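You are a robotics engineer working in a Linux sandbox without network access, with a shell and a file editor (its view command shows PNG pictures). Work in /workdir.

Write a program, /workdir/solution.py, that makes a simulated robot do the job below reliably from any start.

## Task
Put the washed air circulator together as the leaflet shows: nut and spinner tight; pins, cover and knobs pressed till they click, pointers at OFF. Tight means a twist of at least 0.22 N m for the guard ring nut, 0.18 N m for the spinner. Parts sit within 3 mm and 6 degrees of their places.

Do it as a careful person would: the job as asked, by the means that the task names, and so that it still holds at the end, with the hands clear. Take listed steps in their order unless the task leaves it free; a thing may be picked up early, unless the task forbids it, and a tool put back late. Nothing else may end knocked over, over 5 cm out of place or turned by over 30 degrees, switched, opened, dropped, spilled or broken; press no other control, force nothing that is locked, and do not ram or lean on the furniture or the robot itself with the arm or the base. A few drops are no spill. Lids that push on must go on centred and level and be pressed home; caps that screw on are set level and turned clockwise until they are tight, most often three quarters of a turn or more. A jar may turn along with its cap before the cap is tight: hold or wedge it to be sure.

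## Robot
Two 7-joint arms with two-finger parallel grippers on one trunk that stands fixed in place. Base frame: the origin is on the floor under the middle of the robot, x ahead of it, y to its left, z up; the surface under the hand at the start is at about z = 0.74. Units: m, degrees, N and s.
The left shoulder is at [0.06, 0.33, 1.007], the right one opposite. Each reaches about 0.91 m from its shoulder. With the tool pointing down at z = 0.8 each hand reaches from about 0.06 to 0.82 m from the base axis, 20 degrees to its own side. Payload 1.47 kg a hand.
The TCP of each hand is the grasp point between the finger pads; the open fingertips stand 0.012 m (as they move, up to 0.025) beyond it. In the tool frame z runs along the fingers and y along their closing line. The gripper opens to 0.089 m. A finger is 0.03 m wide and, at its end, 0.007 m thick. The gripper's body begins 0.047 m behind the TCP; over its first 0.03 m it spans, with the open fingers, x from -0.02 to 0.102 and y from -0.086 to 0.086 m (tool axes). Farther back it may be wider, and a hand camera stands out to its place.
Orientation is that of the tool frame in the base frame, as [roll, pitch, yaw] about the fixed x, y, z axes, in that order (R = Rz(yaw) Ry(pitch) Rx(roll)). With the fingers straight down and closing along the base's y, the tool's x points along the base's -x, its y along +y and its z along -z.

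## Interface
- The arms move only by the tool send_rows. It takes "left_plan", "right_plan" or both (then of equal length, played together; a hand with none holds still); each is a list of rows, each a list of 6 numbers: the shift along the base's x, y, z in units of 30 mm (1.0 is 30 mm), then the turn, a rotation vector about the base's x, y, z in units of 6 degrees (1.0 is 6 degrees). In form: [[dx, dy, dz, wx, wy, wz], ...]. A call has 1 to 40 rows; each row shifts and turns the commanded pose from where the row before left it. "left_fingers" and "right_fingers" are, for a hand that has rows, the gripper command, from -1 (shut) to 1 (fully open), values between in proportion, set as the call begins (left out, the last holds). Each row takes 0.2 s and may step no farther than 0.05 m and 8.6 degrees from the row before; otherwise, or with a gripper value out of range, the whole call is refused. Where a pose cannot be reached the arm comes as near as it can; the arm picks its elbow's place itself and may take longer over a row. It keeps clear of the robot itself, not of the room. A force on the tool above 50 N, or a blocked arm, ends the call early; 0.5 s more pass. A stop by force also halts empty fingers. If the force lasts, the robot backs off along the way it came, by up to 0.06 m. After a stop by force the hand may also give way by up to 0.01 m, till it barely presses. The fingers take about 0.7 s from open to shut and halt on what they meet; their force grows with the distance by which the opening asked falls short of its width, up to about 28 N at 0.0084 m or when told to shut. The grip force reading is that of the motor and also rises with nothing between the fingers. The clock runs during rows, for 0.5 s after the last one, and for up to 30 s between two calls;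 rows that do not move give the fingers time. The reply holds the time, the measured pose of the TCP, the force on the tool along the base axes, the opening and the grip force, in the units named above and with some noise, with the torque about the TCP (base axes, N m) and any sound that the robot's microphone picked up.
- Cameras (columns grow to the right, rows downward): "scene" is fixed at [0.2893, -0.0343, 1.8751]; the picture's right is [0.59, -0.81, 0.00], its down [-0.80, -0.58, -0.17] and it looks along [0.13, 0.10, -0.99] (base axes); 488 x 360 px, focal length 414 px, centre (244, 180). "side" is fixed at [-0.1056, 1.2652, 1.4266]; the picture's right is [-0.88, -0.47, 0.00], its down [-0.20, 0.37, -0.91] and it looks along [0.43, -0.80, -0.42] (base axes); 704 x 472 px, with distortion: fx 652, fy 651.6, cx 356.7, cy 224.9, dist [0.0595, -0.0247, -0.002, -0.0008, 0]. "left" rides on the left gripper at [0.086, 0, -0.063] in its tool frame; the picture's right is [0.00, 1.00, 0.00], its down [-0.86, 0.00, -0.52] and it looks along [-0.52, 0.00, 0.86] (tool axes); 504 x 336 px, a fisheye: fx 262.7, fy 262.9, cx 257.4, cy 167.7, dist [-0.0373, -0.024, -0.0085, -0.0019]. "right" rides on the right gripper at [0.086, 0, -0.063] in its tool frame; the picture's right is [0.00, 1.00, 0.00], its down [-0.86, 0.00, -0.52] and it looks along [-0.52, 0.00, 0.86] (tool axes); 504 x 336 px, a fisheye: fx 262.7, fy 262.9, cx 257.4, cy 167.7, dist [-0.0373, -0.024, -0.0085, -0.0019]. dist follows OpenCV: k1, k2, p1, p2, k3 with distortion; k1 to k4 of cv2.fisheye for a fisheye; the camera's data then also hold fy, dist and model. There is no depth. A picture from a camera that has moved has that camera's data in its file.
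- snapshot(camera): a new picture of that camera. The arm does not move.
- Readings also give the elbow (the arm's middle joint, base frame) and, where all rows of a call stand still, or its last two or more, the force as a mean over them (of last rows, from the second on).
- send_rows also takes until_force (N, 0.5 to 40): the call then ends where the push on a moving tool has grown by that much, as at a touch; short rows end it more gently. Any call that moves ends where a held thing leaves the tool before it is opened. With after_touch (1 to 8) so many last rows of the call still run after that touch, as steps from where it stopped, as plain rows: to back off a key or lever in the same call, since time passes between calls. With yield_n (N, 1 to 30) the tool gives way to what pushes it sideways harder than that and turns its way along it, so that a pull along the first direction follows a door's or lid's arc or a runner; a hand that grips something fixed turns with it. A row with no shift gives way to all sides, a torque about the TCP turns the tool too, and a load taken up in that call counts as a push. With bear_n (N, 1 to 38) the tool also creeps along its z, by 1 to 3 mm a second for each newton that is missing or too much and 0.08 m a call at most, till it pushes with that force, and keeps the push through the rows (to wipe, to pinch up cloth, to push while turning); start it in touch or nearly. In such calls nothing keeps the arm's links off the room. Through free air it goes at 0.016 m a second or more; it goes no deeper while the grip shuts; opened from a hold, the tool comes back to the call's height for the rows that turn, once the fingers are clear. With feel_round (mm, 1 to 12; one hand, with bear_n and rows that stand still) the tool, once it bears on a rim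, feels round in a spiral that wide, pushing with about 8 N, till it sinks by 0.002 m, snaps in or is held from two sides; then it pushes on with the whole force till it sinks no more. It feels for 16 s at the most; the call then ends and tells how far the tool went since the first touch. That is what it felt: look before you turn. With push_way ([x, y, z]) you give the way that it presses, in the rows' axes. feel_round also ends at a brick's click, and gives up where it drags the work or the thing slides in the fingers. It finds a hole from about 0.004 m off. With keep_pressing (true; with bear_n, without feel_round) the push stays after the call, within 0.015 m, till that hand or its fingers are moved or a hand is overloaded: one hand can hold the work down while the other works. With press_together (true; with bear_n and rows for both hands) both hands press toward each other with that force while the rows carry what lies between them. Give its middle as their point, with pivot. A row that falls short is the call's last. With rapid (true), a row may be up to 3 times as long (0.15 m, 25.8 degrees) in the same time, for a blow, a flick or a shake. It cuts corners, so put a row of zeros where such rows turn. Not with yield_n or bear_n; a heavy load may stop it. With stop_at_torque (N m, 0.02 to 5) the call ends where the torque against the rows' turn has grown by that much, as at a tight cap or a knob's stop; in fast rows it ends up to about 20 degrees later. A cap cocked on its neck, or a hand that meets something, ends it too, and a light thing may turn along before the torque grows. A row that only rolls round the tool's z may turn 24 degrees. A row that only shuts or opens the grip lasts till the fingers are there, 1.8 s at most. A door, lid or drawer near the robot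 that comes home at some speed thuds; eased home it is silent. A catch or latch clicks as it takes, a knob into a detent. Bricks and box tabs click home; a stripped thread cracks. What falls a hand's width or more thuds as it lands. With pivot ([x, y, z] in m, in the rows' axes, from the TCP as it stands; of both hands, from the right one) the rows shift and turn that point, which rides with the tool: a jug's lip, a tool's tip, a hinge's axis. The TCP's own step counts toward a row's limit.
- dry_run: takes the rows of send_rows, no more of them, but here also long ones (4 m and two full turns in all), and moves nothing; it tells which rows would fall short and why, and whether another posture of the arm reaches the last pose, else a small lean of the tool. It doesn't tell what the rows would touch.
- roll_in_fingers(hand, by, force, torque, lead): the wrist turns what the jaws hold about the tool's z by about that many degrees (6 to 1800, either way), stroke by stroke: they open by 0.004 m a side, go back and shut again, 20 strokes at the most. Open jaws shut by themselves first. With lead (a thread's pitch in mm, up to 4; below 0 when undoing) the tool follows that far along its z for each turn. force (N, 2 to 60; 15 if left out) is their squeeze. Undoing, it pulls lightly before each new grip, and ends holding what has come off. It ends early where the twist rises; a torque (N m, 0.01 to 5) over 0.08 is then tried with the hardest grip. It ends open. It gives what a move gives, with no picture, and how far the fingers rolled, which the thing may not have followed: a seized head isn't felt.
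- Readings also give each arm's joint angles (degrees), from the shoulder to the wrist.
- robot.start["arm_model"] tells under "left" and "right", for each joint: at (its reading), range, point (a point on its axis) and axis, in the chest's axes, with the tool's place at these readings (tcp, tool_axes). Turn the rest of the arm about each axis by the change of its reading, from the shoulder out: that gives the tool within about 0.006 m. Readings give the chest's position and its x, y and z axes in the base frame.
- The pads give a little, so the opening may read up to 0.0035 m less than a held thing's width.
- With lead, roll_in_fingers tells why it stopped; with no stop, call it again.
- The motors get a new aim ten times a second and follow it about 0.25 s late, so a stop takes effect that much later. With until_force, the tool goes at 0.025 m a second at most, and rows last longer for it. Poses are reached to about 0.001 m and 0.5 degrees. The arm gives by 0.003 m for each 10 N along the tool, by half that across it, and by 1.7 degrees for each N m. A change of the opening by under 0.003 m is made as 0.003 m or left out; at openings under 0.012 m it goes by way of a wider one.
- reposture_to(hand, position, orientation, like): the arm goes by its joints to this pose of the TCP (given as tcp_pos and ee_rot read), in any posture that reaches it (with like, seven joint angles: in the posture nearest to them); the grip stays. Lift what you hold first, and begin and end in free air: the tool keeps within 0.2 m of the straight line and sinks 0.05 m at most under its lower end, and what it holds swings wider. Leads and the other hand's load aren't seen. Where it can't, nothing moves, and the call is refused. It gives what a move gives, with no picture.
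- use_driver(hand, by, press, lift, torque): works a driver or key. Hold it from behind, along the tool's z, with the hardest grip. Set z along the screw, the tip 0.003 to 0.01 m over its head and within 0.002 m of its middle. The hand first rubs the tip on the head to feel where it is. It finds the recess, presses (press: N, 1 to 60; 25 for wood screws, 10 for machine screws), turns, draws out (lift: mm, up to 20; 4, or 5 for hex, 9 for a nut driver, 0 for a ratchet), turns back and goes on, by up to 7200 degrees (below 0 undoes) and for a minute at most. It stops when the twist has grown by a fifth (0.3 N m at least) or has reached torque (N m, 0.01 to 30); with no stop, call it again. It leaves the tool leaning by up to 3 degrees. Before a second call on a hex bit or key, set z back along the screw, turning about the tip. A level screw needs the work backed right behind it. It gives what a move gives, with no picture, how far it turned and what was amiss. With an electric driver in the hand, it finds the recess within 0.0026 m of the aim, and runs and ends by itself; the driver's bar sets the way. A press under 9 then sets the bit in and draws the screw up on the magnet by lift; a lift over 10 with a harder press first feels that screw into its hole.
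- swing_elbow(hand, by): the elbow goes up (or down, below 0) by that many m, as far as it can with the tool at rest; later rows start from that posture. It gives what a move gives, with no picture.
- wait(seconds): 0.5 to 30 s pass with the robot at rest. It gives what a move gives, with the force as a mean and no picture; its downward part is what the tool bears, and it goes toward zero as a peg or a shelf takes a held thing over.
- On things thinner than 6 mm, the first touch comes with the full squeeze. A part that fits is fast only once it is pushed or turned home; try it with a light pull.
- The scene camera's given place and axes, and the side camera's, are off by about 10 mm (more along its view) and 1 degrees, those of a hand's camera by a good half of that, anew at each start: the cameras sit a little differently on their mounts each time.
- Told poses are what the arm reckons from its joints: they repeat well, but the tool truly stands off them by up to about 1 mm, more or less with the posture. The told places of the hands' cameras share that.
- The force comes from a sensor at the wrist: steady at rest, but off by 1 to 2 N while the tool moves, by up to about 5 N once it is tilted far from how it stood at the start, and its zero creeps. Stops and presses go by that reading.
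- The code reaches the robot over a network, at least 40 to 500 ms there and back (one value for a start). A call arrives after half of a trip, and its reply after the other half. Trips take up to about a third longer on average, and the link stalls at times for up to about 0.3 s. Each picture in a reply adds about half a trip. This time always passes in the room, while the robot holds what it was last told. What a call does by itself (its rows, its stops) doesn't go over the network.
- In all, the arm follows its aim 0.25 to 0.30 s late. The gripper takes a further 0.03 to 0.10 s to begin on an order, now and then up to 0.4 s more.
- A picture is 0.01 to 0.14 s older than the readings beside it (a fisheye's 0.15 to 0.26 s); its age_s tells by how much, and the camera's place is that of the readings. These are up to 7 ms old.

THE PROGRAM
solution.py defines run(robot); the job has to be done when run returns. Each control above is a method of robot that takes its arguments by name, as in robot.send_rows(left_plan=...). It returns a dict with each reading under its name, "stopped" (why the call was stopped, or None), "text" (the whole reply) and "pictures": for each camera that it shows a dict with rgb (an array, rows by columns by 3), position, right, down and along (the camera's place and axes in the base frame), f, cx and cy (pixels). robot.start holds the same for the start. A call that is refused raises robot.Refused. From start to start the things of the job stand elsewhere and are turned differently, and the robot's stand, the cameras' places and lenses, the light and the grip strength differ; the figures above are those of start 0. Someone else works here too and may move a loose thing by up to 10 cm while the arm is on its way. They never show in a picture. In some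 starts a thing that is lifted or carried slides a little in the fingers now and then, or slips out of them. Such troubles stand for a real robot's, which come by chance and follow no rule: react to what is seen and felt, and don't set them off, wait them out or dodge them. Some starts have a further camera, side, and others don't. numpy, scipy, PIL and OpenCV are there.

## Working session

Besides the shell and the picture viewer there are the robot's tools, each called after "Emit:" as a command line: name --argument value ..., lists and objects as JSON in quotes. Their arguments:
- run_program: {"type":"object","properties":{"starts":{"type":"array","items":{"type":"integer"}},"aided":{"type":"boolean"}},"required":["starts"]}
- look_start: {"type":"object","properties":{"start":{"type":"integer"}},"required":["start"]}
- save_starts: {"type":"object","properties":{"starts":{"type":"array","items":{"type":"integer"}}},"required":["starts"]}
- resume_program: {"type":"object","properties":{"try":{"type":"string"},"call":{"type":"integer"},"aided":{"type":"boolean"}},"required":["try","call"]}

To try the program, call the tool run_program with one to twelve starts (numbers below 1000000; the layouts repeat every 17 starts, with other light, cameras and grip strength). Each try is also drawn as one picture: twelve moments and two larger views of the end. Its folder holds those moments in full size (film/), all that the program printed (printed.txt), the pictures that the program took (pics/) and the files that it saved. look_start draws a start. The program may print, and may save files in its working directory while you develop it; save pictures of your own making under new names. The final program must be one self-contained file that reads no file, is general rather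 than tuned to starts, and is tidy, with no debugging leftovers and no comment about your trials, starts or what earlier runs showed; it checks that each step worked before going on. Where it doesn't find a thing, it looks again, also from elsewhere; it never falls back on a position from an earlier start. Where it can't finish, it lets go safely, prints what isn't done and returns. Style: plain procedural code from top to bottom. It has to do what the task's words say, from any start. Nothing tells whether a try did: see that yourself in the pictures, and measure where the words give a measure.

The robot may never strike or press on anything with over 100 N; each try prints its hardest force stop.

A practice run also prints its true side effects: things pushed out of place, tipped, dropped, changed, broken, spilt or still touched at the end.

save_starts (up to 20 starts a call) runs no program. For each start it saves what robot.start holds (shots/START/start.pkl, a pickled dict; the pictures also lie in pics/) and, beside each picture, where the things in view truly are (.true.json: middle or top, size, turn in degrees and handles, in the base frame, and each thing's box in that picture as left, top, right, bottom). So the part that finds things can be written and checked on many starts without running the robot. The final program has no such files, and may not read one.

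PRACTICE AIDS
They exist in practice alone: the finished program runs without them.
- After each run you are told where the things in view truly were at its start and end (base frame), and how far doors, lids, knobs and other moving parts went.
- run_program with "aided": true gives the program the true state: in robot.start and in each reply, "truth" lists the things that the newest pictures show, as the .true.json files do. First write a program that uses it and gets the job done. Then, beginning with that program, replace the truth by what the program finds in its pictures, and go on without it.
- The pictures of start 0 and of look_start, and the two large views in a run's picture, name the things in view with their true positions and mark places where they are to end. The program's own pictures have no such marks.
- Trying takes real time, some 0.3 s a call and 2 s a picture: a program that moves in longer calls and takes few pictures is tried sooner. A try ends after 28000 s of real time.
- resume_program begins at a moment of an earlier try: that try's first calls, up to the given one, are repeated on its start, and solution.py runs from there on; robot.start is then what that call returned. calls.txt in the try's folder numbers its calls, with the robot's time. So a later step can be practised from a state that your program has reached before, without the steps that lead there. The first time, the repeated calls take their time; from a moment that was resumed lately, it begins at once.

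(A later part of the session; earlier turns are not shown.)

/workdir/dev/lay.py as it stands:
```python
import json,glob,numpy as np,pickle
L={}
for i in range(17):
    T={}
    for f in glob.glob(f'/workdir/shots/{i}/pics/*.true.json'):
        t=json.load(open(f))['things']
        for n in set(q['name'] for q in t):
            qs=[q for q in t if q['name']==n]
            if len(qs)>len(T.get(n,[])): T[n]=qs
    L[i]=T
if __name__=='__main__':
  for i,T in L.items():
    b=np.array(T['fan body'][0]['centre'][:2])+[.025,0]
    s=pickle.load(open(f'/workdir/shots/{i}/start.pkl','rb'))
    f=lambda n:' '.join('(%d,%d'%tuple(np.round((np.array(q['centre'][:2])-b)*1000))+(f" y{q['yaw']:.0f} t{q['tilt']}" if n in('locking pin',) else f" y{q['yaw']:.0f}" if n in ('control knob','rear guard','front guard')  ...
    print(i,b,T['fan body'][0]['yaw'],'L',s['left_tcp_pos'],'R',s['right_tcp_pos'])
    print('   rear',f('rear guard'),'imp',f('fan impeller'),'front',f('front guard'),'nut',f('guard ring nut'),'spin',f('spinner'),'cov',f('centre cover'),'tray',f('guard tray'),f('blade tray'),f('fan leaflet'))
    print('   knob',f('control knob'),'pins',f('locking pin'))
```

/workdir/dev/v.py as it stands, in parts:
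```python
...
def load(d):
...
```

View /workdir/runs/034_start39/film.png

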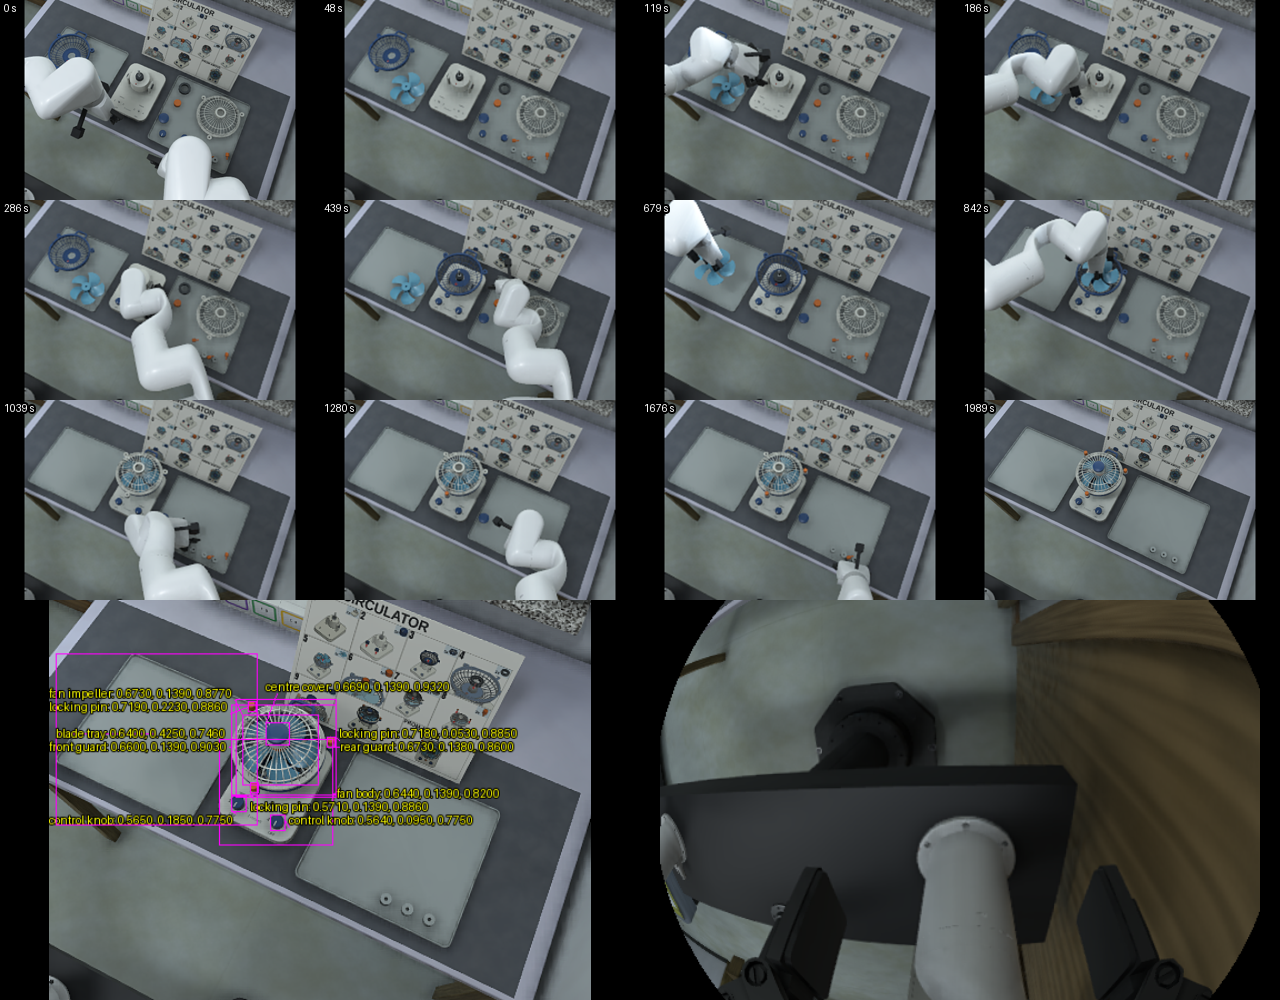

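```bash
cd /workdir/dev; cat t9.py | head -40; cat v.py | head -60; python - <<'E'
import pickle,numpy as np,glob,json
for s in [39]+list(range(900,940))+list(range(17)):
    S=pickle.load(open(f'../shots/{s}/start.pkl','rb'))
    b=None
    for f in glob.glob(f'../shots/{s}/pics/*scene*.true.json'):
        T=json.load(open(f))
        T=T if isinstance(T,list) else T.get('things',T)
        for t in T:
            if t['name']=='fan body': b=t.get('centre') or t.get('middle')
    if b is not None and S['right_elbow'][1]-b[1]+0.497<0.02: print(s,s%17,S['right_joint angles'],S['right_elbow'],S['right_tcp_pos'],b,round(S['right_elbow'][1]-b[1]+0.497,3))
E
```

```text
from v import *
from lay import L
def setup(S):
    s.link['robot']=types.SimpleNamespace(start=pickle.load(open(f'/workdir/shots/{S}/start.pkl','rb'))); s.note(s.link['robot'].start); s.where.clear(); s.fixed.clear()
    T=[t for ts in L[S].values() for t in ts]; cnt={}
    for k,F,t in truth_frames(T):
        if k=='tray': n='tray %d'%(t['name']=='guard tray')
        elif k in('knob','pin'): cnt[k]=cnt.get(k,0)+1; n=f'{k} {cnt[k]}'
        else: n=k
        s.where[n]=F
    s.link['bench']=s.where['body']
    for i,a in enumerate(s.SOCKETS): s.where[f'socket {i}']=s.where['tray 1']@s.upright(*a,0.004)
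def pp(F): return '(%.3f %.3f %.3f s%.0f l%.0f)'%tuple(s.tool_pose(F))
if __name__=='__main__':
  for S in map(int,sys.argv[1:]):
    setup(S); print('layout',S)
    for n,seats in (('knob 1',s.upright(*s.STEMS[0],0.028)[None]),('knob 2',s.upright(*s.STEMS[1],0.028)[None]),('rear guard',s.upright(z=0.1)[None]),('nut',s.all_round(s.upright(z=.11))),('impeller',s.all_round(s.upright(z=.124))),('spinner',s.all_round(s.upright(z=.157))),('front guard',s.upright(z=.136)[None]),('cover',s.all_round(s.upright(z=.184)))):
        t=time.time(); k=s.kind(n); r=s.choose(n,s.upright_grips(k),s.where['body']@seats,s.GRIPS[k][1])
        if len(r)<2: print('  ',n,'NONE'); continue
        c,h,g,seat=r; A,B=s.where[n]@g,seat@g
        print('  ',n.ljust(12),'%.2f'%c,h.ljust(5),pp(A),pp(B),'strain %.2f %.2f'%(s.strain(h,A),s.strain(h,B)),'crowd',s.crowding(np.array([A,B]),s.GRIPS[k][1],[n]),'%.1fs'%(time.time()-t)); s.where[n]=seat
import sys,pickle,glob,types,time,json,os
import numpy as np,cv2
src=''.join(open(f).read() for f in sorted(glob.glob('/workdir/src/[a-z]_*.py')))
s=types.ModuleType('s'); exec(compile(src,'/tmp/all.py','exec'),s.__dict__); open('/tmp/all.py','w').write(src)
np.set_printoptions(precision=2,suppress=True,linewidth=200)
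def load(d):
    P=pickle.load(open(d+'/snaps.pkl','rb')); S=int(d.rstrip('/').split('start')[-1])
    st=pickle.load(open(f'/workdir/shots/{S%17}/start.pkl','rb')); s.link['robot']=types.SimpleNamespace(start=st)
    V={}
    for n,p in P.items():
        h=p.get('hand','right'); s.note(p['read']); V[n]=s.view_of(h,p); V[n]['raw']=p['rgb']
    for h in s.HANDS: s.mount[h]=np.zeros(6)
    s.where.clear()
    return V
def overlay(v,name,frame,size=420,window=2,pad=8):
    pts,pix,ac,n=s.match(v,name,frame,window)
    tc=s.inverse(s.eye(v))@frame
    allp=s.edges(s.kind(name),s.inverse(tc)[:3,3])[0]; allp=allp[s.in_sight(v,s.apply(frame,allp))]
    if len(allp)<2: return np.zeros((size,size,3),np.uint8)
    U=s.project(v,s.apply(tc,allp)); u=s.project(v,s.apply(tc,pts))
    lo,hi=U.min(0)-pad,U.max(0)+pad; k=min(size/(hi-lo).max(),9); lo=(lo+hi)/2-size/k/2
    im=cv2.warpAffine(v['rgb'],np.array([[k,0,-lo[0]*k],[0,k,-lo[1]*k]]),(size,size),flags=cv2.INTER_CUBIC)
    im=np.clip(im*min(2.0,235/max(np.percentile(im,99),1)),0,255).astype(np.uint8)
    for a in U: cv2.circle(im,tuple(np.round((a-lo)*k).astype(int)),1,(255,0,255),-1)
    for a,b in zip(u,pix): cv2.circle(im,tuple(np.round((a-lo)*k).astype(int)),1,(255,0,0) if np.linalg.norm(a-b)>0.8 else (0,255,0),-1)
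    return np.ascontiguousarray(im[::-1,::-1])
def label(im,t): cv2.putText(im,str(t),(4,im.shape[0]-6),0,0.5,(255,255,0),1); return im
def sheet(ims,f='/tmp/a.png',w=4):
    ims=list(ims)
    while len(ims)%w: ims.append(np.zeros_like(ims[0]))
    cv2.imwrite(f,np.vstack([np.hstack(ims[i:i+w]) for i in range(0,len(ims),w)])[...,::-1])
def xyw(F): return np.r_[F[:3,3]*1000,s.heading(F[:3,0])]
from scipy.spatial.transform import Rotation
NAMES={'fan body':'body','rear guard':'rear guard','fan impeller':'impeller','front guard':'front guard','guard ring nut':'nut','spinner':'spinner','centre cover':'cover','locking pin':'pin','control knob':'knob','guard tray':'tray','blade tray':'tray'}
def truth_frames(T):
    out=[]
    for t in T:
        k=NAMES.get(t['name'])
        if not k: continue
        c=np.array(t['centre'],float); yaw=t['yaw']+90; z=t['foot_top_z'][0]
        off={'body':0.025,'rear guard':-0.0043,'front guard':0.009}.get(k,0)
        F=s.upright(c[0],c[1],z,yaw)@s.upright(off)
        if k=='pin' and t['tilt']>45:
            F=s.upright(*c,t['yaw'])@s.nudge(np.r_[0,0,0,0,np.radians(t['tilt']),0])@s.upright(z=-0.0135)
        out.append((k,F,t))
    return out
def calibrate(V,hands='LR'):
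    for H in hands:
        vs=[V[f'{H}cal{i}'] for i in range(6)]
        B=[F for k,F,t in truth_frames(vs[2]['truth']) if k=='body'][0]
        F,q=s.fit('body',B,vs,s.FLAT,(20,14,9,6,4,3,2,2),calibrate=True); s.where['body']=F
def loadp(d):
    if not os.path.exists(d): d=glob.glob('/workdir/runs/%03d_start%s'%(int(d.split(':')[0]),d.split(':')[1]))[0]
    S=int(d.rstrip('/').split('start')[-1]); s.link['robot']=types.SimpleNamespace(start=pickle.load(open(f'/workdir/shots/{S%17}/start.pkl','rb')))
    P={}
    with open(d+'/snaps.pks','rb') as f:
        while True:
            try: p=pickle.load(f)
            except EOFError: break
            P[p['call']]=p
39 5 [39.4, -23.5, -6.1, 120.8, -2.6, 82.6, -145.8] [0.0101, -0.378, 1.296] [0.3648, -0.1429, 1.0821] [0.645, 0.14, 0.82] -0.021
900 16 [28.8, -20.7, -13.8, 129.2, -5.1, 71.0, -162.4] [0.0169, -0.3682, 1.2989] [0.4246, -0.246, 1.0139] [0.686, 0.145, 0.82] -0.016
901 0 [20.1, -27.6, -5.2, 128.0, -2.4, 79.5, -164.0] [-0.022, -0.365, 1.291] [0.3888, -0.251, 1.0578] [0.445, 0.14, 0.82] -0.008
903 2 [56.0, -26.9, -29.5, 117.6, -12.9, 86.3, -150.0] [0.0301, -0.4209, 1.2889] [0.4049, -0.2241, 1.0954] [0.595, 0.09, 0.82] -0.014
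904 3 [35.5, -18.9, -13.1, 126.1, -4.4, 72.5, -155.6] [0.0291, -0.3669, 1.301] [0.4192, -0.1965, 1.0243] [0.692, 0.145, 0.82] -0.015
907 6 [30.4, -26.9, -1.0, 120.7, -0.5, 86.2, -150.5] [-0.0139, -0.374, 1.2921] [0.3545, -0.1665, 1.0996] [0.635, 0.153, 0.82] -0.03
908 7 [44.2, -30.8, -22.8, 122.3, -11.5, 86.5, -155.0] [-0.004, -0.42, 1.283] [0.3859, -0.2555, 1.0922] [0.588, 0.091, 0.82] -0.014
909 8 [28.2, -23.6, -9.3, 127.2, -3.8, 76.3, -159.5] [0.0021, -0.3709, 1.2961] [0.4041, -0.2255, 1.0427] [0.445, 0.14, 0.82] -0.014
910 9 [44.3, -31.0, -22.9, 122.0, -11.6, 87.1, -155.0] [-0.0041, -0.421, 1.283] [0.385, -0.2571, 1.0943] [0.695, 0.09, 0.82] -0.014
911 10 [25.2, -30.3, 1.1, 121.6, 0.6, 88.7, -153.9] [-0.033, -0.3731, 1.2862] [0.3439, -0.1873, 1.1094] [0.545, 0.14, 0.82] -0.016
912 11 [55.0, -27.2, -29.7, 122.7, -13.4, 81.7, -149.9] [0.028, -0.421, 1.289] [0.4053, -0.2242, 1.066] [0.645, 0.09, 0.82] -0.014
913 12 [39.0, -32.8, -20.3, 125.4, -10.9, 85.7, -157.4] [-0.0202, -0.418, 1.28] [0.3768, -0.269, 1.0841] [0.645, 0.09, 0.82] -0.011
914 13 [28.9, -22.8, -9.3, 121.9, -3.7, 80.7, -159.0] [0.0059, -0.369, 1.2971] [0.4064, -0.2213, 1.0712] [0.645, 0.14, 0.82] -0.012
915 14 [63.8, -30.4, -25.1, 120.4, -12.4, 87.7, -137.7] [0.0331, -0.436, 1.2841] [0.3552, -0.1645, 1.0984] [0.695, 0.09, 0.82] -0.029
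916 15 [51.2, -33.2, -17.2, 121.8, -9.4, 90.2, -143.4] [-0.0022, -0.4321, 1.28] [0.341, -0.1925, 1.111] [0.645, 0.09, 0.82] -0.025
917 16 [35.4, -18.9, -12.4, 118.4, -4.0, 80.1, -155.7] [0.0292, -0.366, 1.301] [0.4199, -0.1953, 1.0713] [0.686, 0.145, 0.82] -0.014
918 0 [28.6, -23.2, -9.2, 124.4, -3.7, 78.5, -159.2] [0.0048, -0.3698, 1.297] [0.4059, -0.223, 1.0578] [0.445, 0.14, 0.82] -0.013
919 1 [51.1, -33.5, -17.2, 122.0, -9.4, 90.3, -143.4] [-0.0029, -0.433, 1.2791] [0.34, -0.1942, 1.1103] [0.595, 0.09, 0.82] -0.026
921 3 [34.8, -20.1, -13.0, 126.2, -4.6, 73.4, -156.1] [0.0241, -0.3702, 1.3] [0.416, -0.2029, 1.0296] [0.692, 0.145, 0.82] -0.018
923 5 [34.7, -18.6, -12.6, 127.9, -4.2, 70.2, -155.8] [0.0301, -0.3651, 1.301] [0.4196, -0.1964, 1.0116] [0.645, 0.14, 0.82] -0.008
924 6 [20.5, -25.1, -4.0, 122.2, -1.7, 82.9, -163.1] [-0.0108, -0.36, 1.2951] [0.3967, -0.2374, 1.0816] [0.635, 0.153, 0.82] -0.016
925 7 [62.7, -18.2, -54.0, 120.2, -15.4, 71.3, -164.8] [0.0691, -0.404, 1.295] [0.4843, -0.3132, 1.0096] [0.588, 0.091, 0.82] 0.002
926 8 [19.9, -25.1, -3.5, 126.0, -1.5, 79.1, -163.0] [-0.011, -0.3593, 1.295] [0.3978, -0.2362, 1.0586] [0.445, 0.14, 0.82] -0.002
927 9 [50.5, -29.2, -27.7, 127.0, -13.3, 79.6, -151.6] [0.0141, -0.4252, 1.285] [0.3972, -0.2376, 1.0509] [0.695, 0.09, 0.82] -0.018
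928 10 [20.3, -25.2, -4.0, 123.1, -1.7, 82.0, -163.0] [-0.011, -0.36, 1.2942] [0.3968, -0.2383, 1.0769] [0.545, 0.14, 0.82] -0.003
929 11 [67.4, -24.7, -45.6, 123.9, -17.9, 74.6, -150.6] [0.0599, -0.427, 1.289] [0.4431, -0.2372, 1.0227] [0.645, 0.09, 0.82] -0.02
930 12 [69.5, -22.2, -56.3, 118.5, -19.0, 75.0, -159.6] [0.072, -0.4241, 1.2891] [0.48, -0.2994, 1.0254] [0.645, 0.09, 0.82] -0.017
931 13 [42.0, -18.5, -18.1, 124.1, -5.9, 73.6, -153.5] [0.037, -0.3731, 1.301] [0.4221, -0.1898, 1.0312] [0.645, 0.14, 0.82] -0.016
932 14 [55.2, -27.6, -29.8, 122.1, -13.4, 82.5, -149.9] [0.0271, -0.4229, 1.2879] [0.404, -0.2257, 1.0708] [0.695, 0.09, 0.82] -0.016
933 15 [51.2, -33.4, -17.2, 121.8, -9.4, 90.2, -143.4] [-0.0032, -0.4327, 1.279] [0.3409, -0.1933, 1.1114] [0.645, 0.09, 0.82] -0.026
934 16 [35.6, -19.1, -13.3, 126.1, -4.5, 72.6, -155.6] [0.0281, -0.3667, 1.301] [0.4189, -0.197, 1.0251] [0.686, 0.145, 0.82] -0.015
935 0 [30.7, -16.4, -20.8, 122.6, -6.1, 73.0, -167.6] [0.039, -0.3641, 1.302] [0.4562, -0.2812, 1.0282] [0.445, 0.14, 0.82] -0.007
936 1 [47.0, -30.4, -24.8, 124.5, -12.4, 83.6, -153.4] [0.0031, -0.4228, 1.284] [0.3904, -0.2481, 1.0741] [0.595, 0.09, 0.82] -0.016
937 2 [62.4, -26.8, -35.2, 123.5, -15.3, 79.4, -146.7] [0.043, -0.427, 1.2879] [0.4115, -0.2115, 1.051] [0.595, 0.09, 0.82] -0.02
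938 3 [43.4, -17.9, -18.6, 120.1, -5.8, 77.0, -152.9] [0.04, -0.3721, 1.3011] [0.4242, -0.1849, 1.0523] [0.692, 0.145, 0.82] -0.02
939 4 [62.4, -26.9, -35.4, 124.3, -15.5, 78.5, -146.8] [0.0431, -0.4279, 1.2879] [0.4118, -0.2113, 1.046] [0.595, 0.09, 0.82] -0.021
0 0 [20.0, -23.5, -2.7, 127.5, -1.1, 76.0, -162.2] [-0.0039, -0.356, 1.2971] [0.4033, -0.2269, 1.0421] [0.445, 0.14, 0.82] 0.001
1 1 [50.1, -28.7, -26.7, 124.3, -12.6, 81.9, -152.0] [0.0141, -0.4211, 1.287] [0.3976, -0.2364, 1.0663] [0.595, 0.09, 0.82] -0.014
3 3 [20.0, -24.0, -3.0, 126.9, -1.3, 77.2, -162.3] [-0.006, -0.357, 1.296] [0.4013, -0.2303, 1.0481] [0.692, 0.145, 0.82] -0.005
4 4 [43.0, -30.5, -22.6, 127.5, -11.4, 81.1, -155.1] [-0.0041, -0.4182, 1.2842] [0.3884, -0.2515, 1.0597] [0.595, 0.09, 0.82] -0.011
5 5 [49.9, -16.1, -23.6, 121.8, -6.7, 73.2, -150.9] [0.0529, -0.3699, 1.3021] [0.4303, -0.1712, 1.0295] [0.645, 0.14, 0.82] -0.013
6 6 [19.8, -24.7, -3.2, 127.3, -1.4, 77.4, -162.9] [-0.0088, -0.358, 1.295] [0.399, -0.2335, 1.0485] [0.635, 0.153, 0.82] -0.014
7 7 [47.1, -30.9, -25.3, 126.0, -12.8, 82.6, -153.4] [0.002, -0.4259, 1.283] [0.3895, -0.2502, 1.0671] [0.588, 0.091, 0.82] -0.02
8 8 [22.0, -31.1, 4.2, 137.7, 2.2, 73.3, -155.0] [-0.0399, -0.366, 1.2851] [0.3453, -0.1839, 1.0141] [0.445, 0.14, 0.82] -0.009
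10 10 [25.3, -20.8, -16.2, 127.0, -5.9, 73.1, -168.2] [0.0149, -0.3671, 1.299] [0.4335, -0.2879, 1.026] [0.545, 0.14, 0.82] -0.01
11 11 [55.5, -26.9, -29.7, 121.0, -13.1, 83.0, -149.9] [0.029, -0.4199, 1.2892] [0.4056, -0.2218, 1.075] [0.645, 0.09, 0.82] -0.013
12 12 [59.7, -20.2, -49.2, 121.1, -15.8, 73.0, -162.9] [0.0591, -0.41, 1.294] [0.4725, -0.3049, 1.0182] [0.645, 0.09, 0.82] -0.003
13 13 [29.6, -16.5, -20.9, 121.1, -6.0, 74.5, -168.8] [0.0379, -0.3642, 1.302] [0.4579, -0.2894, 1.0378] [0.645, 0.14, 0.82] -0.007
14 14 [64.0, -27.0, -35.0, 117.8, -15.2, 85.1, -146.7] [0.045, -0.4281, 1.2878] [0.4108, -0.213, 1.0857] [0.695, 0.09, 0.82] -0.021
15 15 [70.1, -17.1, -50.6, 120.2, -13.9, 71.4, -154.7] [0.0799, -0.3951, 1.2972] [0.4716, -0.2305, 1.0121] [0.645, 0.09, 0.82] 0.012
16 16 [71.8, -9.7, -55.6, 115.8, -8.5, 69.9, -160.6] [0.095, -0.363, 1.301] [0.4986, -0.2321, 1.0088] [0.686, 0.145, 0.82] -0.011
```

```bash
cd /workdir; ls runs | sed 's/_.*//' | uniq -c | tr '\n' ';'; echo; grep -il "left the\|slip" runs/*/printed.txt | wc -l; grep -i "left the\|slip\|leaves" runs/*/printed.txt | cut -c1-200
```

```text
      1 002;      1 003;      1 004;      1 005;      1 006;      1 007;      1 008;      1 009;      1 010;      1 011;      1 012;      1 013;      1 014;      1 015;      1 016;      4 017;      1 018;      4 019;      5 020;      1 021;     12 022;      6 023;      1 024;     12 025;      1 026;      1 027;      1 028;     12 029;     12 030;     12 034;
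8
runs/023_start7/printed.txt:Setback: the left hand was stopped as it rose: stopped in row 6 (left hand): the held thing left the tool; the commanded pose is now the measured one
runs/023_start9/printed.txt:Setback: the right arm was stopped on its way: stopped (right hand): the held thing left the tool; the commanded pose is now the measured one
runs/025_start12/printed.txt:Setback: the right hand was stopped as it rose: stopped in row 6 (right hand): the held thing left the tool; the commanded pose is now the measured one
runs/025_start12/printed.txt:Setback: the right arm was stopped on its way: stopped in row 5 (right hand): the held thing left the tool; the commanded pose is now the measured one
runs/025_start8/printed.txt:Setback: the left arm was stopped on its way: stopped in row 7 (left hand): the held thing left the tool; the commanded pose is now the measured one
runs/025_start8/printed.txt:Setback: the left arm was stopped on its way: stopped in row 7 (left hand): the held thing left the tool; the commanded pose is now the measured one
runs/029_start24/printed.txt:Setback: the right arm was stopped on its way: stopped (right hand): the held thing left the tool; the commanded pose is now the measured one
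runs/034_start51/printed.txt:Setback: the left arm was stopped on its way: stopped in row 6 (left hand): the held thing left the tool; the commanded pose is now the measured one
runs/034_start57/printed.txt:Setback: the right arm was stopped on its way: stopped in row 4 (right hand): the held thing left the tool; the commanded pose is now the measured one
runs/034_start59/printed.txt:Setback: the left arm was stopped on its way: stopped in row 7 (left hand): the held thing left the tool; the commanded pose is now the measured one
```

```bash
cd /workdir; for f in runs/023_start7 runs/023_start9 runs/025_start12 runs/025_start8 runs/029_start24 runs/034_start51 runs/034_start57 runs/034_start59; do echo "== $f"; python - $f <<'E'
import sys,re
L=open(sys.argv[1]+'/log.txt').read().split('\n')
for i,l in enumerate(L):
    if ' . ' in l and 'left the tool' in l:
        step=[x for x in L[:i] if '> fit_' in x][-1]
        print(step.strip()[:60]); 
        for x in [y for y in L[:i+1] if ' . ' in y][-3:]: print('    ',re.sub(r'\s+',' ',x)[:120], re.findall(r"'heard': '[^']*'",x))
        after=[x for x in L[i:] if ' fit ' in x and 'tilt' in x and re.sub(r'.*fit_\w+ ','',step).split()[0] in x][:1]
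        for x in after: print('   after',re.sub(r'\s+',' ',x)[:170])
E
done
```

```text
== runs/023_start7
1414.6 #872  > fit_pin pin 2
     1437.6 #892 . send l 2 (0.6671 0.0021 0.9265 s-30 l18) F [0.7, 1.8, 1.2] Tz -0.11 o 0.0 q3 2 q7 -2 ey 0.237 stopped in r []
     1439.8 #893 . send l 1 {'left_fingers': -0.8648648648648649} (0.6666 0.0022 0.9239 s-30 l18) F [2.05, 1.51, -0.09] Tz -0 []
     1441.5 #894 . send l 6 (0.6667 0.0020 0.9560 s-30 l18) F [1.9, 1.3, -0.9] Tz -0.1 o 0.0064 q3 2 q7 -1 ey 0.239 stopped i []
== runs/023_start9
1550.5 #973  > fit_pin pin 3
     1600.2 #1005 . send r 6 (0.5593 -0.2520 0.8093 s-40 l-0) F [0.3, -0.5, -3.3] Tz -0.04 o 0.022 q3 6 q7 51 ey -0.316  []
     1601.4 #1006 . send r 2 (0.5587 -0.2519 0.8524 s-40 l-0) F [-0.5, 0.3, -3.2] Tz 0.04 o 0.022 q3 6 q7 50 ey -0.318  []
     1602.6 #1007 . repo r 0 (0.5644 -0.2512 0.8558 s-35 l-0) F [0.1, 0.3, -0.2] Tz 0.0 o 0.0 q3 7 q7 45 ey -0.319 stopped (r ["'heard': 'thud'"]
== runs/025_start12
904.6 #569  > fit_front_guard front guard
      939.9 #596 . send r 2 (0.6936 -0.2530 0.8159 s15 l24) F [-0.2, -0.1, -0.1] Tz 0.05 o 0.056 q3 2 q7 -17 ey -0.310  []
      941.6 #597 . send r 1 {'right_fingers': -1.0} (0.6936 -0.2529 0.8159 s15 l24) F [0.06, -0.1, 0.2] Tz 0.05 o 0.0403 q3 2 []
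      943.5 #599 . send r 6 (0.6934 -0.2529 0.8458 s15 l24) F [0.0, -0.2, 0.2] Tz 0.05 o 0.0 q3 1 q7 -16 ey -0.311 stopped in []
   after  967.8 #616 fit front guard moved [-0.2 0.1 0. ] share 0.91 err [-0.3 -0.7 0. ] true [0.683, -0.253, 0.771] yaw -90.0/-90 tilt 0/0
943.5 #599  > fit_front_guard front guard
      977.8 #624 . send r 1 {'right_fingers': -1.0} (0.6925 -0.2538 0.8163 s15 l24) F [0.08, -0.27, 0.17] Tz 0.08 o 0.0403 q3 []
      979.8 #626 . send r 6 (0.6922 -0.2538 0.8465 s15 l24) F [0.1, -0.2, -0.9] Tz 0.05 o 0.0403 q3 3 q7 -16 ey -0.315  []
      981.4 #627 . send r 7 (0.6917 -0.2538 0.9437 s15 l24) F [0.0, -0.4, 0.3] Tz 0.07 o 0.0 q3 2 q7 -14 ey -0.317 stopped in []
   after 1004.1 #644 fit front guard moved [-0.2 0.4 0. ] share 0.92 err [-0.1 -0.7 0. ] true [0.681, -0.253, 0.771] yaw -89.0/-90 tilt 0/0
== runs/025_start8
492.2 #391  > fit_rear_guard rear guard
      530.2 #417 . send l 1 {'left_fingers': -1.0} (0.4302 0.4131 0.8014 s-30 l-0) F [-0.11, -0.26, -0.48] Tz -0.01 o 0.0076  []
      532.3 #419 . send l 6 (0.4311 0.4130 0.8314 s-30 l-0) F [-0.5, -0.1, -1.3] Tz 0.01 o 0.0076 q3 -1 q7 -42 ey 0.338  []
      534.7 #420 . send l 7 (0.4309 0.4127 0.9749 s-30 l-0) F [-0.1, -0.2, -0.7] Tz 0.01 o 0.0 q3 -1 q7 -42 ey 0.323 stopped  []
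   after  574.0 #447 fit rear guard moved [ 0.1 -0.7 0. ] share 0.66 err [ 1.7 -0.6 0.5] true [0.455, 0.457, 0.764] yaw -109.0/-109 tilt 0/0
534.7 #420  > fit_rear_guard rear guard
      583.8 #455 . send l 1 {'left_fingers': -1.0} (0.4348 0.5425 0.8006 s11 l0) F [-0.25, -0.23, -0.46] Tz 0.01 o 0.0076 q3  []
      585.8 #457 . send l 6 (0.4355 0.5428 0.8313 s11 l0) F [-0.5, -0.3, -1.6] Tz 0.0 o 0.0076 q3 -2 q7 -19 ey 0.368  []
      587.8 #458 . send l 7 (0.4345 0.5420 0.9695 s11 l0) F [-0.8, -0.4, -0.9] Tz 0.01 o 0.0 q3 -3 q7 -18 ey 0.338 stopped in []
   after  625.0 #484 fit rear guard moved [ 0.6 -0.4 0. ] share 0.75 err [ 1.7 -0.3 0.5] true [0.436, 0.515, 0.764] yaw -105.0/-105 tilt 0/0
== runs/029_start24
1569.6 #950  > fit_pin pin 3
     1631.6 #987 . send r 5 (0.4401 -0.2632 0.8120 s17 l-20) F [0.4, -0.3, -0.4] Tz -0.04 o 0.014 q3 0 q7 -5 q5 -2 q6 60 ey - []
     1632.9 #988 . send r 2 (0.4403 -0.2624 0.8266 s17 l-20) F [0.3, -0.6, -0.4] Tz -0.06 o 0.014 q3 0 q7 -5 q5 -2 q6 63 ey - []
     1635.1 #989 . repo r 0 (0.6421 -0.2014 0.8268 s97 l-20) F [0.9, -0.2, -0.2] Tz -0.06 o 0.0 q3 2 q7 -65 q5 -24 q6 60 ey - []
   after 1728.0 #1052 fit pin 3 moved [ 0. -0.4 0. ] share 0.80 err [ 0.4 -0.6 0. ] true [0.659, -0.189, 0.751] yaw 99.0/-167 tilt 91/90
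== runs/034_start51
640.4 #414  > fit_impeller impeller
      672.4 #437 . send l 1 {'left_fingers': -1.0} (0.3670 0.3403 0.7852 s-31 l-0) F [0.05, 0.61, 1.15] Tz 0.0 o 0.0379 q3 -0 []
      674.3 #439 . send l 6 (0.3671 0.3399 0.8150 s-31 l-0) F [0.2, 0.7, -0.3] Tz -0.01 o 0.0379 q3 -0 q7 -32 q5 -0 q6 34 ey  []
      676.3 #440 . send l 8 (0.3666 0.3403 0.9343 s-31 l-0) F [0.1, 0.6, 0.2] Tz -0.01 o 0.0 q3 -0 q7 -32 q5 -0 q6 60 ey 0.32 []
   after  717.0 #466 fit impeller moved [0.1 0.4 0. ] share 0.77 err [ 2.1 -1.9 0. ] true [0.377, 0.363, 0.757] yaw -70.0/-90 tilt 0/0
== runs/034_start57
1070.5 #574  > fit_front_guard front guard
     1120.6 #604 . send r 1 {'right_fingers': -1.0} (0.6755 -0.1912 0.8161 s14 l32) F [-0.18, 0.18, 0.63] Tz -0.01 o 0.0403 q []
     1123.2 #606 . send r 6 (0.6756 -0.1917 0.8461 s14 l32) F [0.0, -0.2, -0.4] Tz 0.03 o 0.0403 q3 1 q7 -6 q5 4 q6 4 ey -0.2 []
     1125.0 #607 . send r 8 (0.6753 -0.1912 0.9399 s14 l32) F [-0.2, -0.3, 0.8] Tz 0.04 o 0.0 q3 -0 q7 -4 q5 3 q6 17 ey -0.30 []
   after 1155.0 #625 fit front guard moved [ 0.2 -0.5 0. ] share 0.88 err [ 0. -0.4 0. ] true [0.669, -0.188, 0.771] yaw -90.0/-90 tilt 0/0
== runs/034_start59
645.6 #366  > fit_impeller impeller
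      681.4 #389 . send l 1 {'left_fingers': -1.0} (0.3658 0.3424 0.7848 s0 l0) F [0.06, -0.14, -0.79] Tz 0.0 o 0.0381 q3 -0  []
      683.6 #391 . send l 6 (0.3663 0.3425 0.8151 s-0 l0) F [-0.1, -0.1, -1.3] Tz 0.01 o 0.0381 q3 -0 q7 -3 q5 0 q6 34 ey 0.3 []
      685.9 #392 . send l 8 (0.3658 0.3425 0.9712 s-0 l0) F [0.1, -0.3, -0.8] Tz 0.0 o 0.0 q3 -0 q7 -2 q5 0 q6 67 ey 0.326 st ["'heard': 'thud'"]
   after  731.5 #418 fit impeller moved [-0. -0.7 0. ] share 0.77 err [2.7 3.2 0. ] true [0.469, 0.442, 0.757] yaw 7.0/-90 tilt 180/0
```

```bash
cd /workdir; grep -n "fit_pin\|  grip\|! grasp\|> lay_out\|> stand_up\|  pin [123] err\|choose pin" runs/034_start39/log.txt | cut -c1-190 | sed 's/  */ /g' | head -90
```

```text
770:1010.9 #629 > fit_pin pin 1
786:1029.5 #644 pin 1 err [ 0.1 -0.4 0. ] true [0.56, -0.158, 0.751] yaw 31.0/118 tilt 91/90
787:1029.5 #644 pin 2 err [-0.3 -0.7 0. ] true [0.524, -0.236, 0.751] yaw 46.0/133 tilt 91/90
788:1029.5 #644 pin 3 err [-0.3 -1.2 0. ] true [0.554, -0.291, 0.751] yaw 101.0/15 tilt 91/90
789:1029.5 #644 > stand_up pin 1
790:1029.5 #644 choose pin 1 cost 2.04 right (0.5511 -0.1415 0.7729 s-62 l52) (0.5412 -0.1714 0.7867 s-15 l-38)
791:1029.5 #644 choose pin 1 cost 2.02 right (0.5511 -0.1415 0.7729 s-62 l52) (0.5410 -0.2166 0.7867 s-15 l-38)
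792:1029.5 #644 choose pin 1 cost 2.00 right (0.5511 -0.1415 0.7729 s-62 l52) (0.5402 -0.2609 0.7867 s-15 l-38)
844:1085.0 #687 pin 1 err [-0.3 -0.8 0.5] true [0.521, -0.165, 0.76] yaw -2.0/-90 tilt 0/0
845:1085.0 #687 pin 2 err [-0.5 -0.9 0. ] true [0.525, -0.236, 0.751] yaw 46.0/133 tilt 91/90
846:1085.0 #687 pin 3 err [-0.3 -1.2 0. ] true [0.554, -0.291, 0.751] yaw 101.0/15 tilt 91/90
848:1085.0 #687 choose pin 1 cost 0.20 left (0.5130 -0.1580 0.7893 s-45 l0) (0.5602 0.1350 0.9243 s15 l0)
909:1152.1 #736 > fit_pin pin 2
928:1177.8 #754 pin 2 err [ 0.5 -1. 0. ] true [0.554, -0.291, 0.751] yaw 102.0/14 tilt 91/90
929:1177.8 #754 pin 3 err [-1.2 -0.7 0. ] true [0.525, -0.236, 0.751] yaw 46.0/132 tilt 91/90
930:1177.8 #754 > stand_up pin 2
931:1177.8 #754 choose pin 2 cost 14.92 right (0.5731 -0.2872 0.7729 s-166 l52) (0.5406 -0.1710 0.7867 s-15 l-38)
932:1177.8 #754 choose pin 2 cost 14.90 right (0.5731 -0.2872 0.7729 s-166 l52) (0.5419 -0.2166 0.7867 s-15 l-38)
933:1177.8 #754 choose pin 2 cost 14.88 right (0.5731 -0.2872 0.7729 s-166 l52) (0.5418 -0.2616 0.7867 s-15 l-38)
934:1177.8 #754 > lay_out pin 2
936:1177.8 #754 grip (0.5518 -0.2813 0.7714 s-76 l0) (0.027, np.float64(0.031011285323587916), np.float64(0.004721656534539174)) crowd 0.20088971621412666 strain 0.1527777777777778
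979:1239.0 #796 pin 2 err [-0.6 -1. 0. ] true [0.615, -0.216, 0.751] yaw -79.0/-167 tilt 91/90
980:1239.0 #796 pin 3 err [-1.2 -0.7 0. ] true [0.525, -0.236, 0.751] yaw 46.0/132 tilt 91/90
981:1239.0 #796 choose pin 2 cost 0.98 right (0.5934 -0.2218 0.7718 s13 l57) (0.5403 -0.1653 0.7890 s-0 l-33)
982:1239.0 #796 choose pin 2 cost 0.96 right (0.5934 -0.2218 0.7718 s13 l57) (0.5416 -0.2109 0.7890 s-0 l-33)
983:1239.0 #796 choose pin 2 cost 0.95 right (0.5934 -0.2218 0.7718 s13 l57) (0.5408 -0.2505 0.7890 s15 l-33)
1033:1289.6 #837 pin 2 err [ 0.4 -1.1 0.5] true [0.52, -0.165, 0.76] yaw -35.0/-90 tilt 0/0
1034:1289.6 #837 pin 3 err [-0.3 -1.1 0. ] true [0.525, -0.236, 0.751] yaw 46.0/133 tilt 91/90
1036:1289.6 #837 choose pin 2 cost 0.62 left (0.5209 -0.1666 0.7922 s-45 l24) (0.7177 0.0523 0.9272 s-45 l24)
1130:1392.9 #918 > fit_pin pin 3
1149:1417.5 #936 pin 3 err [-0.2 -0.7 0. ] true [0.525, -0.236, 0.751] yaw 46.0/133 tilt 91/90
1150:1417.5 #936 > stand_up pin 3
1151:1417.5 #936 choose pin 3 cost 18.12 right (0.5118 -0.2226 0.7729 s-47 l52) (0.5416 -0.1714 0.7867 s-15 l-38)
1152:1417.5 #936 choose pin 3 cost 18.10 right (0.5118 -0.2226 0.7729 s-47 l52) (0.5416 -0.2165 0.7867 s-15 l-38)
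1153:1417.5 #936 choose pin 3 cost 18.08 right (0.5118 -0.2226 0.7729 s-47 l52) (0.5393 -0.2450 0.7867 s30 l-38)
1154:1417.5 #936 > lay_out pin 3
1156:1417.5 #936 grip (0.5164 -0.2443 0.7701 s42 l-0) (0.027, np.float64(0.03102941945186968), np.float64(0.006039111444831399)) crowd 1.2402630503392622 strain 0.02144155098254897
1166:1433.6 #944 ! grasp Setback('the fingers met something beside the pin')
1169:1433.6 #944 ! fit_pin Setback('the fingers met something beside the pin')
1173:1436.6 #946 > fit_pin pin 3
1190:1456.7 #962 pin 3 err [-0.3 -0.7 0. ] true [0.525, -0.236, 0.751] yaw 46.0/133 tilt 91/90
1191:1456.7 #962 > stand_up pin 3
1192:1456.7 #962 choose pin 3 cost 18.15 right (0.5117 -0.2226 0.7729 s-47 l52) (0.5416 -0.1713 0.7867 s-15 l-38)
1193:1456.7 #962 choose pin 3 cost 18.26 right (0.5117 -0.2226 0.7729 s-47 l52) (0.5415 -0.2164 0.7867 s-15 l-38)
1194:1456.7 #962 choose pin 3 cost 18.11 right (0.5117 -0.2226 0.7729 s-47 l52) (0.5393 -0.2450 0.7867 s30 l-38)
1195:1456.7 #962 > lay_out pin 3
1197:1456.7 #962 grip (0.5165 -0.2441 0.7701 s42 l0) (0.027, np.float64(0.031062279738077764), np.float64(0.005985017138823023)) crowd 1.2400718046301487 strain 0.022360593363866137
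1208:1473.8 #971 ! grasp Setback('the fingers met something beside the pin')
1211:1473.8 #971 ! fit_pin Setback('the fingers met something beside the pin')
1215:1477.2 #973 > fit_pin pin 3
1232:1499.5 #989 pin 3 err [-0.4 -0.5 0. ] true [0.525, -0.236, 0.751] yaw 46.0/132 tilt 91/90
1233:1499.5 #989 > stand_up pin 3
1234:1499.5 #989 choose pin 3 cost 17.89 right (0.5117 -0.2223 0.7729 s-48 l52) (0.5416 -0.1710 0.7867 s-15 l-38)
1235:1499.5 #989 choose pin 3 cost 18.21 right (0.5117 -0.2223 0.7729 s-48 l52) (0.5414 -0.2161 0.7867 s-15 l-38)
1236:1499.5 #989 choose pin 3 cost 18.03 right (0.5117 -0.2223 0.7729 s-48 l52) (0.5393 -0.2447 0.7867 s30 l-38)
1237:1499.5 #989 > lay_out pin 3
1239:1499.5 #989 grip (0.5163 -0.2437 0.7700 s41 l-1) (0.027, np.float64(0.031225978837210285), np.float64(0.006259730463390461)) crowd 1.2331911985761659 strain 0.007241070549922903
1250:1517.0 #998 ! grasp Setback('the fingers met something beside the pin')
1253:1517.0 #998 ! fit_pin Setback('the fingers met something beside the pin')
1257:1520.6 #1000 > fit_pin pin 3
1274:1540.9 #1016 pin 3 err [-0.4 -0.3 0. ] true [0.525, -0.236, 0.751] yaw 46.0/133 tilt 91/90
1275:1540.9 #1016 > stand_up pin 3
1276:1540.9 #1016 choose pin 3 cost 18.23 right (0.5116 -0.2222 0.7729 s-47 l52) (0.5416 -0.1710 0.7867 s-15 l-38)
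1277:1540.9 #1016 choose pin 3 cost 18.07 right (0.5116 -0.2222 0.7729 s-47 l52) (0.5414 -0.2160 0.7867 s-15 l-38)
1278:1540.9 #1016 choose pin 3 cost 17.64 right (0.5116 -0.2222 0.7729 s-47 l52) (0.5392 -0.2445 0.7867 s30 l-38)
1279:1540.9 #1016 > lay_out pin 3
1281:1540.9 #1016 grip (0.5165 -0.2438 0.7700 s43 l0) (0.027, np.float64(0.031007634851430516), np.float64(0.006133014505802959)) crowd 1.2133168465143997 strain 0.01887013274499988
1292:1558.3 #1025 ! grasp Setback('the fingers met something beside the pin')
1295:1558.3 #1025 ! fit_pin Setback('the fingers met something beside the pin')
1299:1561.3 #1027 > fit_pin pin 3
1316:1581.6 #1043 pin 3 err [-0.2 -0.5 0. ] true [0.524, -0.235, 0.751] yaw 46.0/132 tilt 91/90
1317:1581.6 #1043 > stand_up pin 3
1318:1581.6 #1043 choose pin 3 cost 18.24 right (0.5108 -0.2213 0.7729 s-48 l52) (0.5409 -0.1701 0.7867 s-15 l-38)
1319:1581.6 #1043 choose pin 3 cost 18.15 right (0.5108 -0.2213 0.7729 s-48 l52) (0.5406 -0.2152 0.7867 s-15 l-38)
1320:1581.6 #1043 choose pin 3 cost 17.92 right (0.5108 -0.2213 0.7729 s-48 l52) (0.5384 -0.2437 0.7867 s30 l-38)
1321:1581.6 #1043 > lay_out pin 3
1323:1581.6 #1043 grip (0.5218 -0.2380 0.7723 s-113 l-2) (0.027, np.float64(0.032696704035145005), np.float64(0.0037555321802840123)) crowd 1.2955162434017327 strain 0.6944444444444444
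1336:1602.7 #1054 ! grasp Setback('the fingers met something beside the pin')
1339:1602.7 #1054 ! fit_pin Setback('the fingers met something beside the pin')
1343:1606.1 #1056 > fit_pin pin 3
1360:1627.6 #1072 pin 3 err [-0.1 -0.6 0. ] true [0.524, -0.235, 0.751] yaw 46.0/132 tilt 91/90
1361:1627.6 #1072 > stand_up pin 3
1362:1627.6 #1072 choose pin 3 cost 18.26 right (0.5110 -0.2215 0.7729 s-48 l52) (0.5412 -0.1701 0.7867 s-15 l-38)
1363:1627.6 #1072 choose pin 3 cost 18.49 right (0.5110 -0.2215 0.7729 s-48 l52) (0.5353 -0.1941 0.7867 s45 l-38)
1364:1627.6 #1072 choose pin 3 cost 17.78 right (0.5110 -0.2215 0.7729 s-48 l52) (0.5386 -0.2439 0.7867 s30 l-38)
1365:1627.6 #1072 > lay_out pin 3
1367:1627.6 #1072 grip (0.5159 -0.2435 0.7702 s45 l0) (0.027, np.float64(0.03138484571754324), np.float64(0.005902651423727224)) crowd 1.2566636688380086 strain 0.018072213652934235
1378:1645.5 #1081 ! grasp Setback('the fingers met something beside the pin')
1381:1645.5 #1081 ! fit_pin Setback('the fingers met something beside the pin')
1385:1648.9 #1083 > fit_pin pin 3
```

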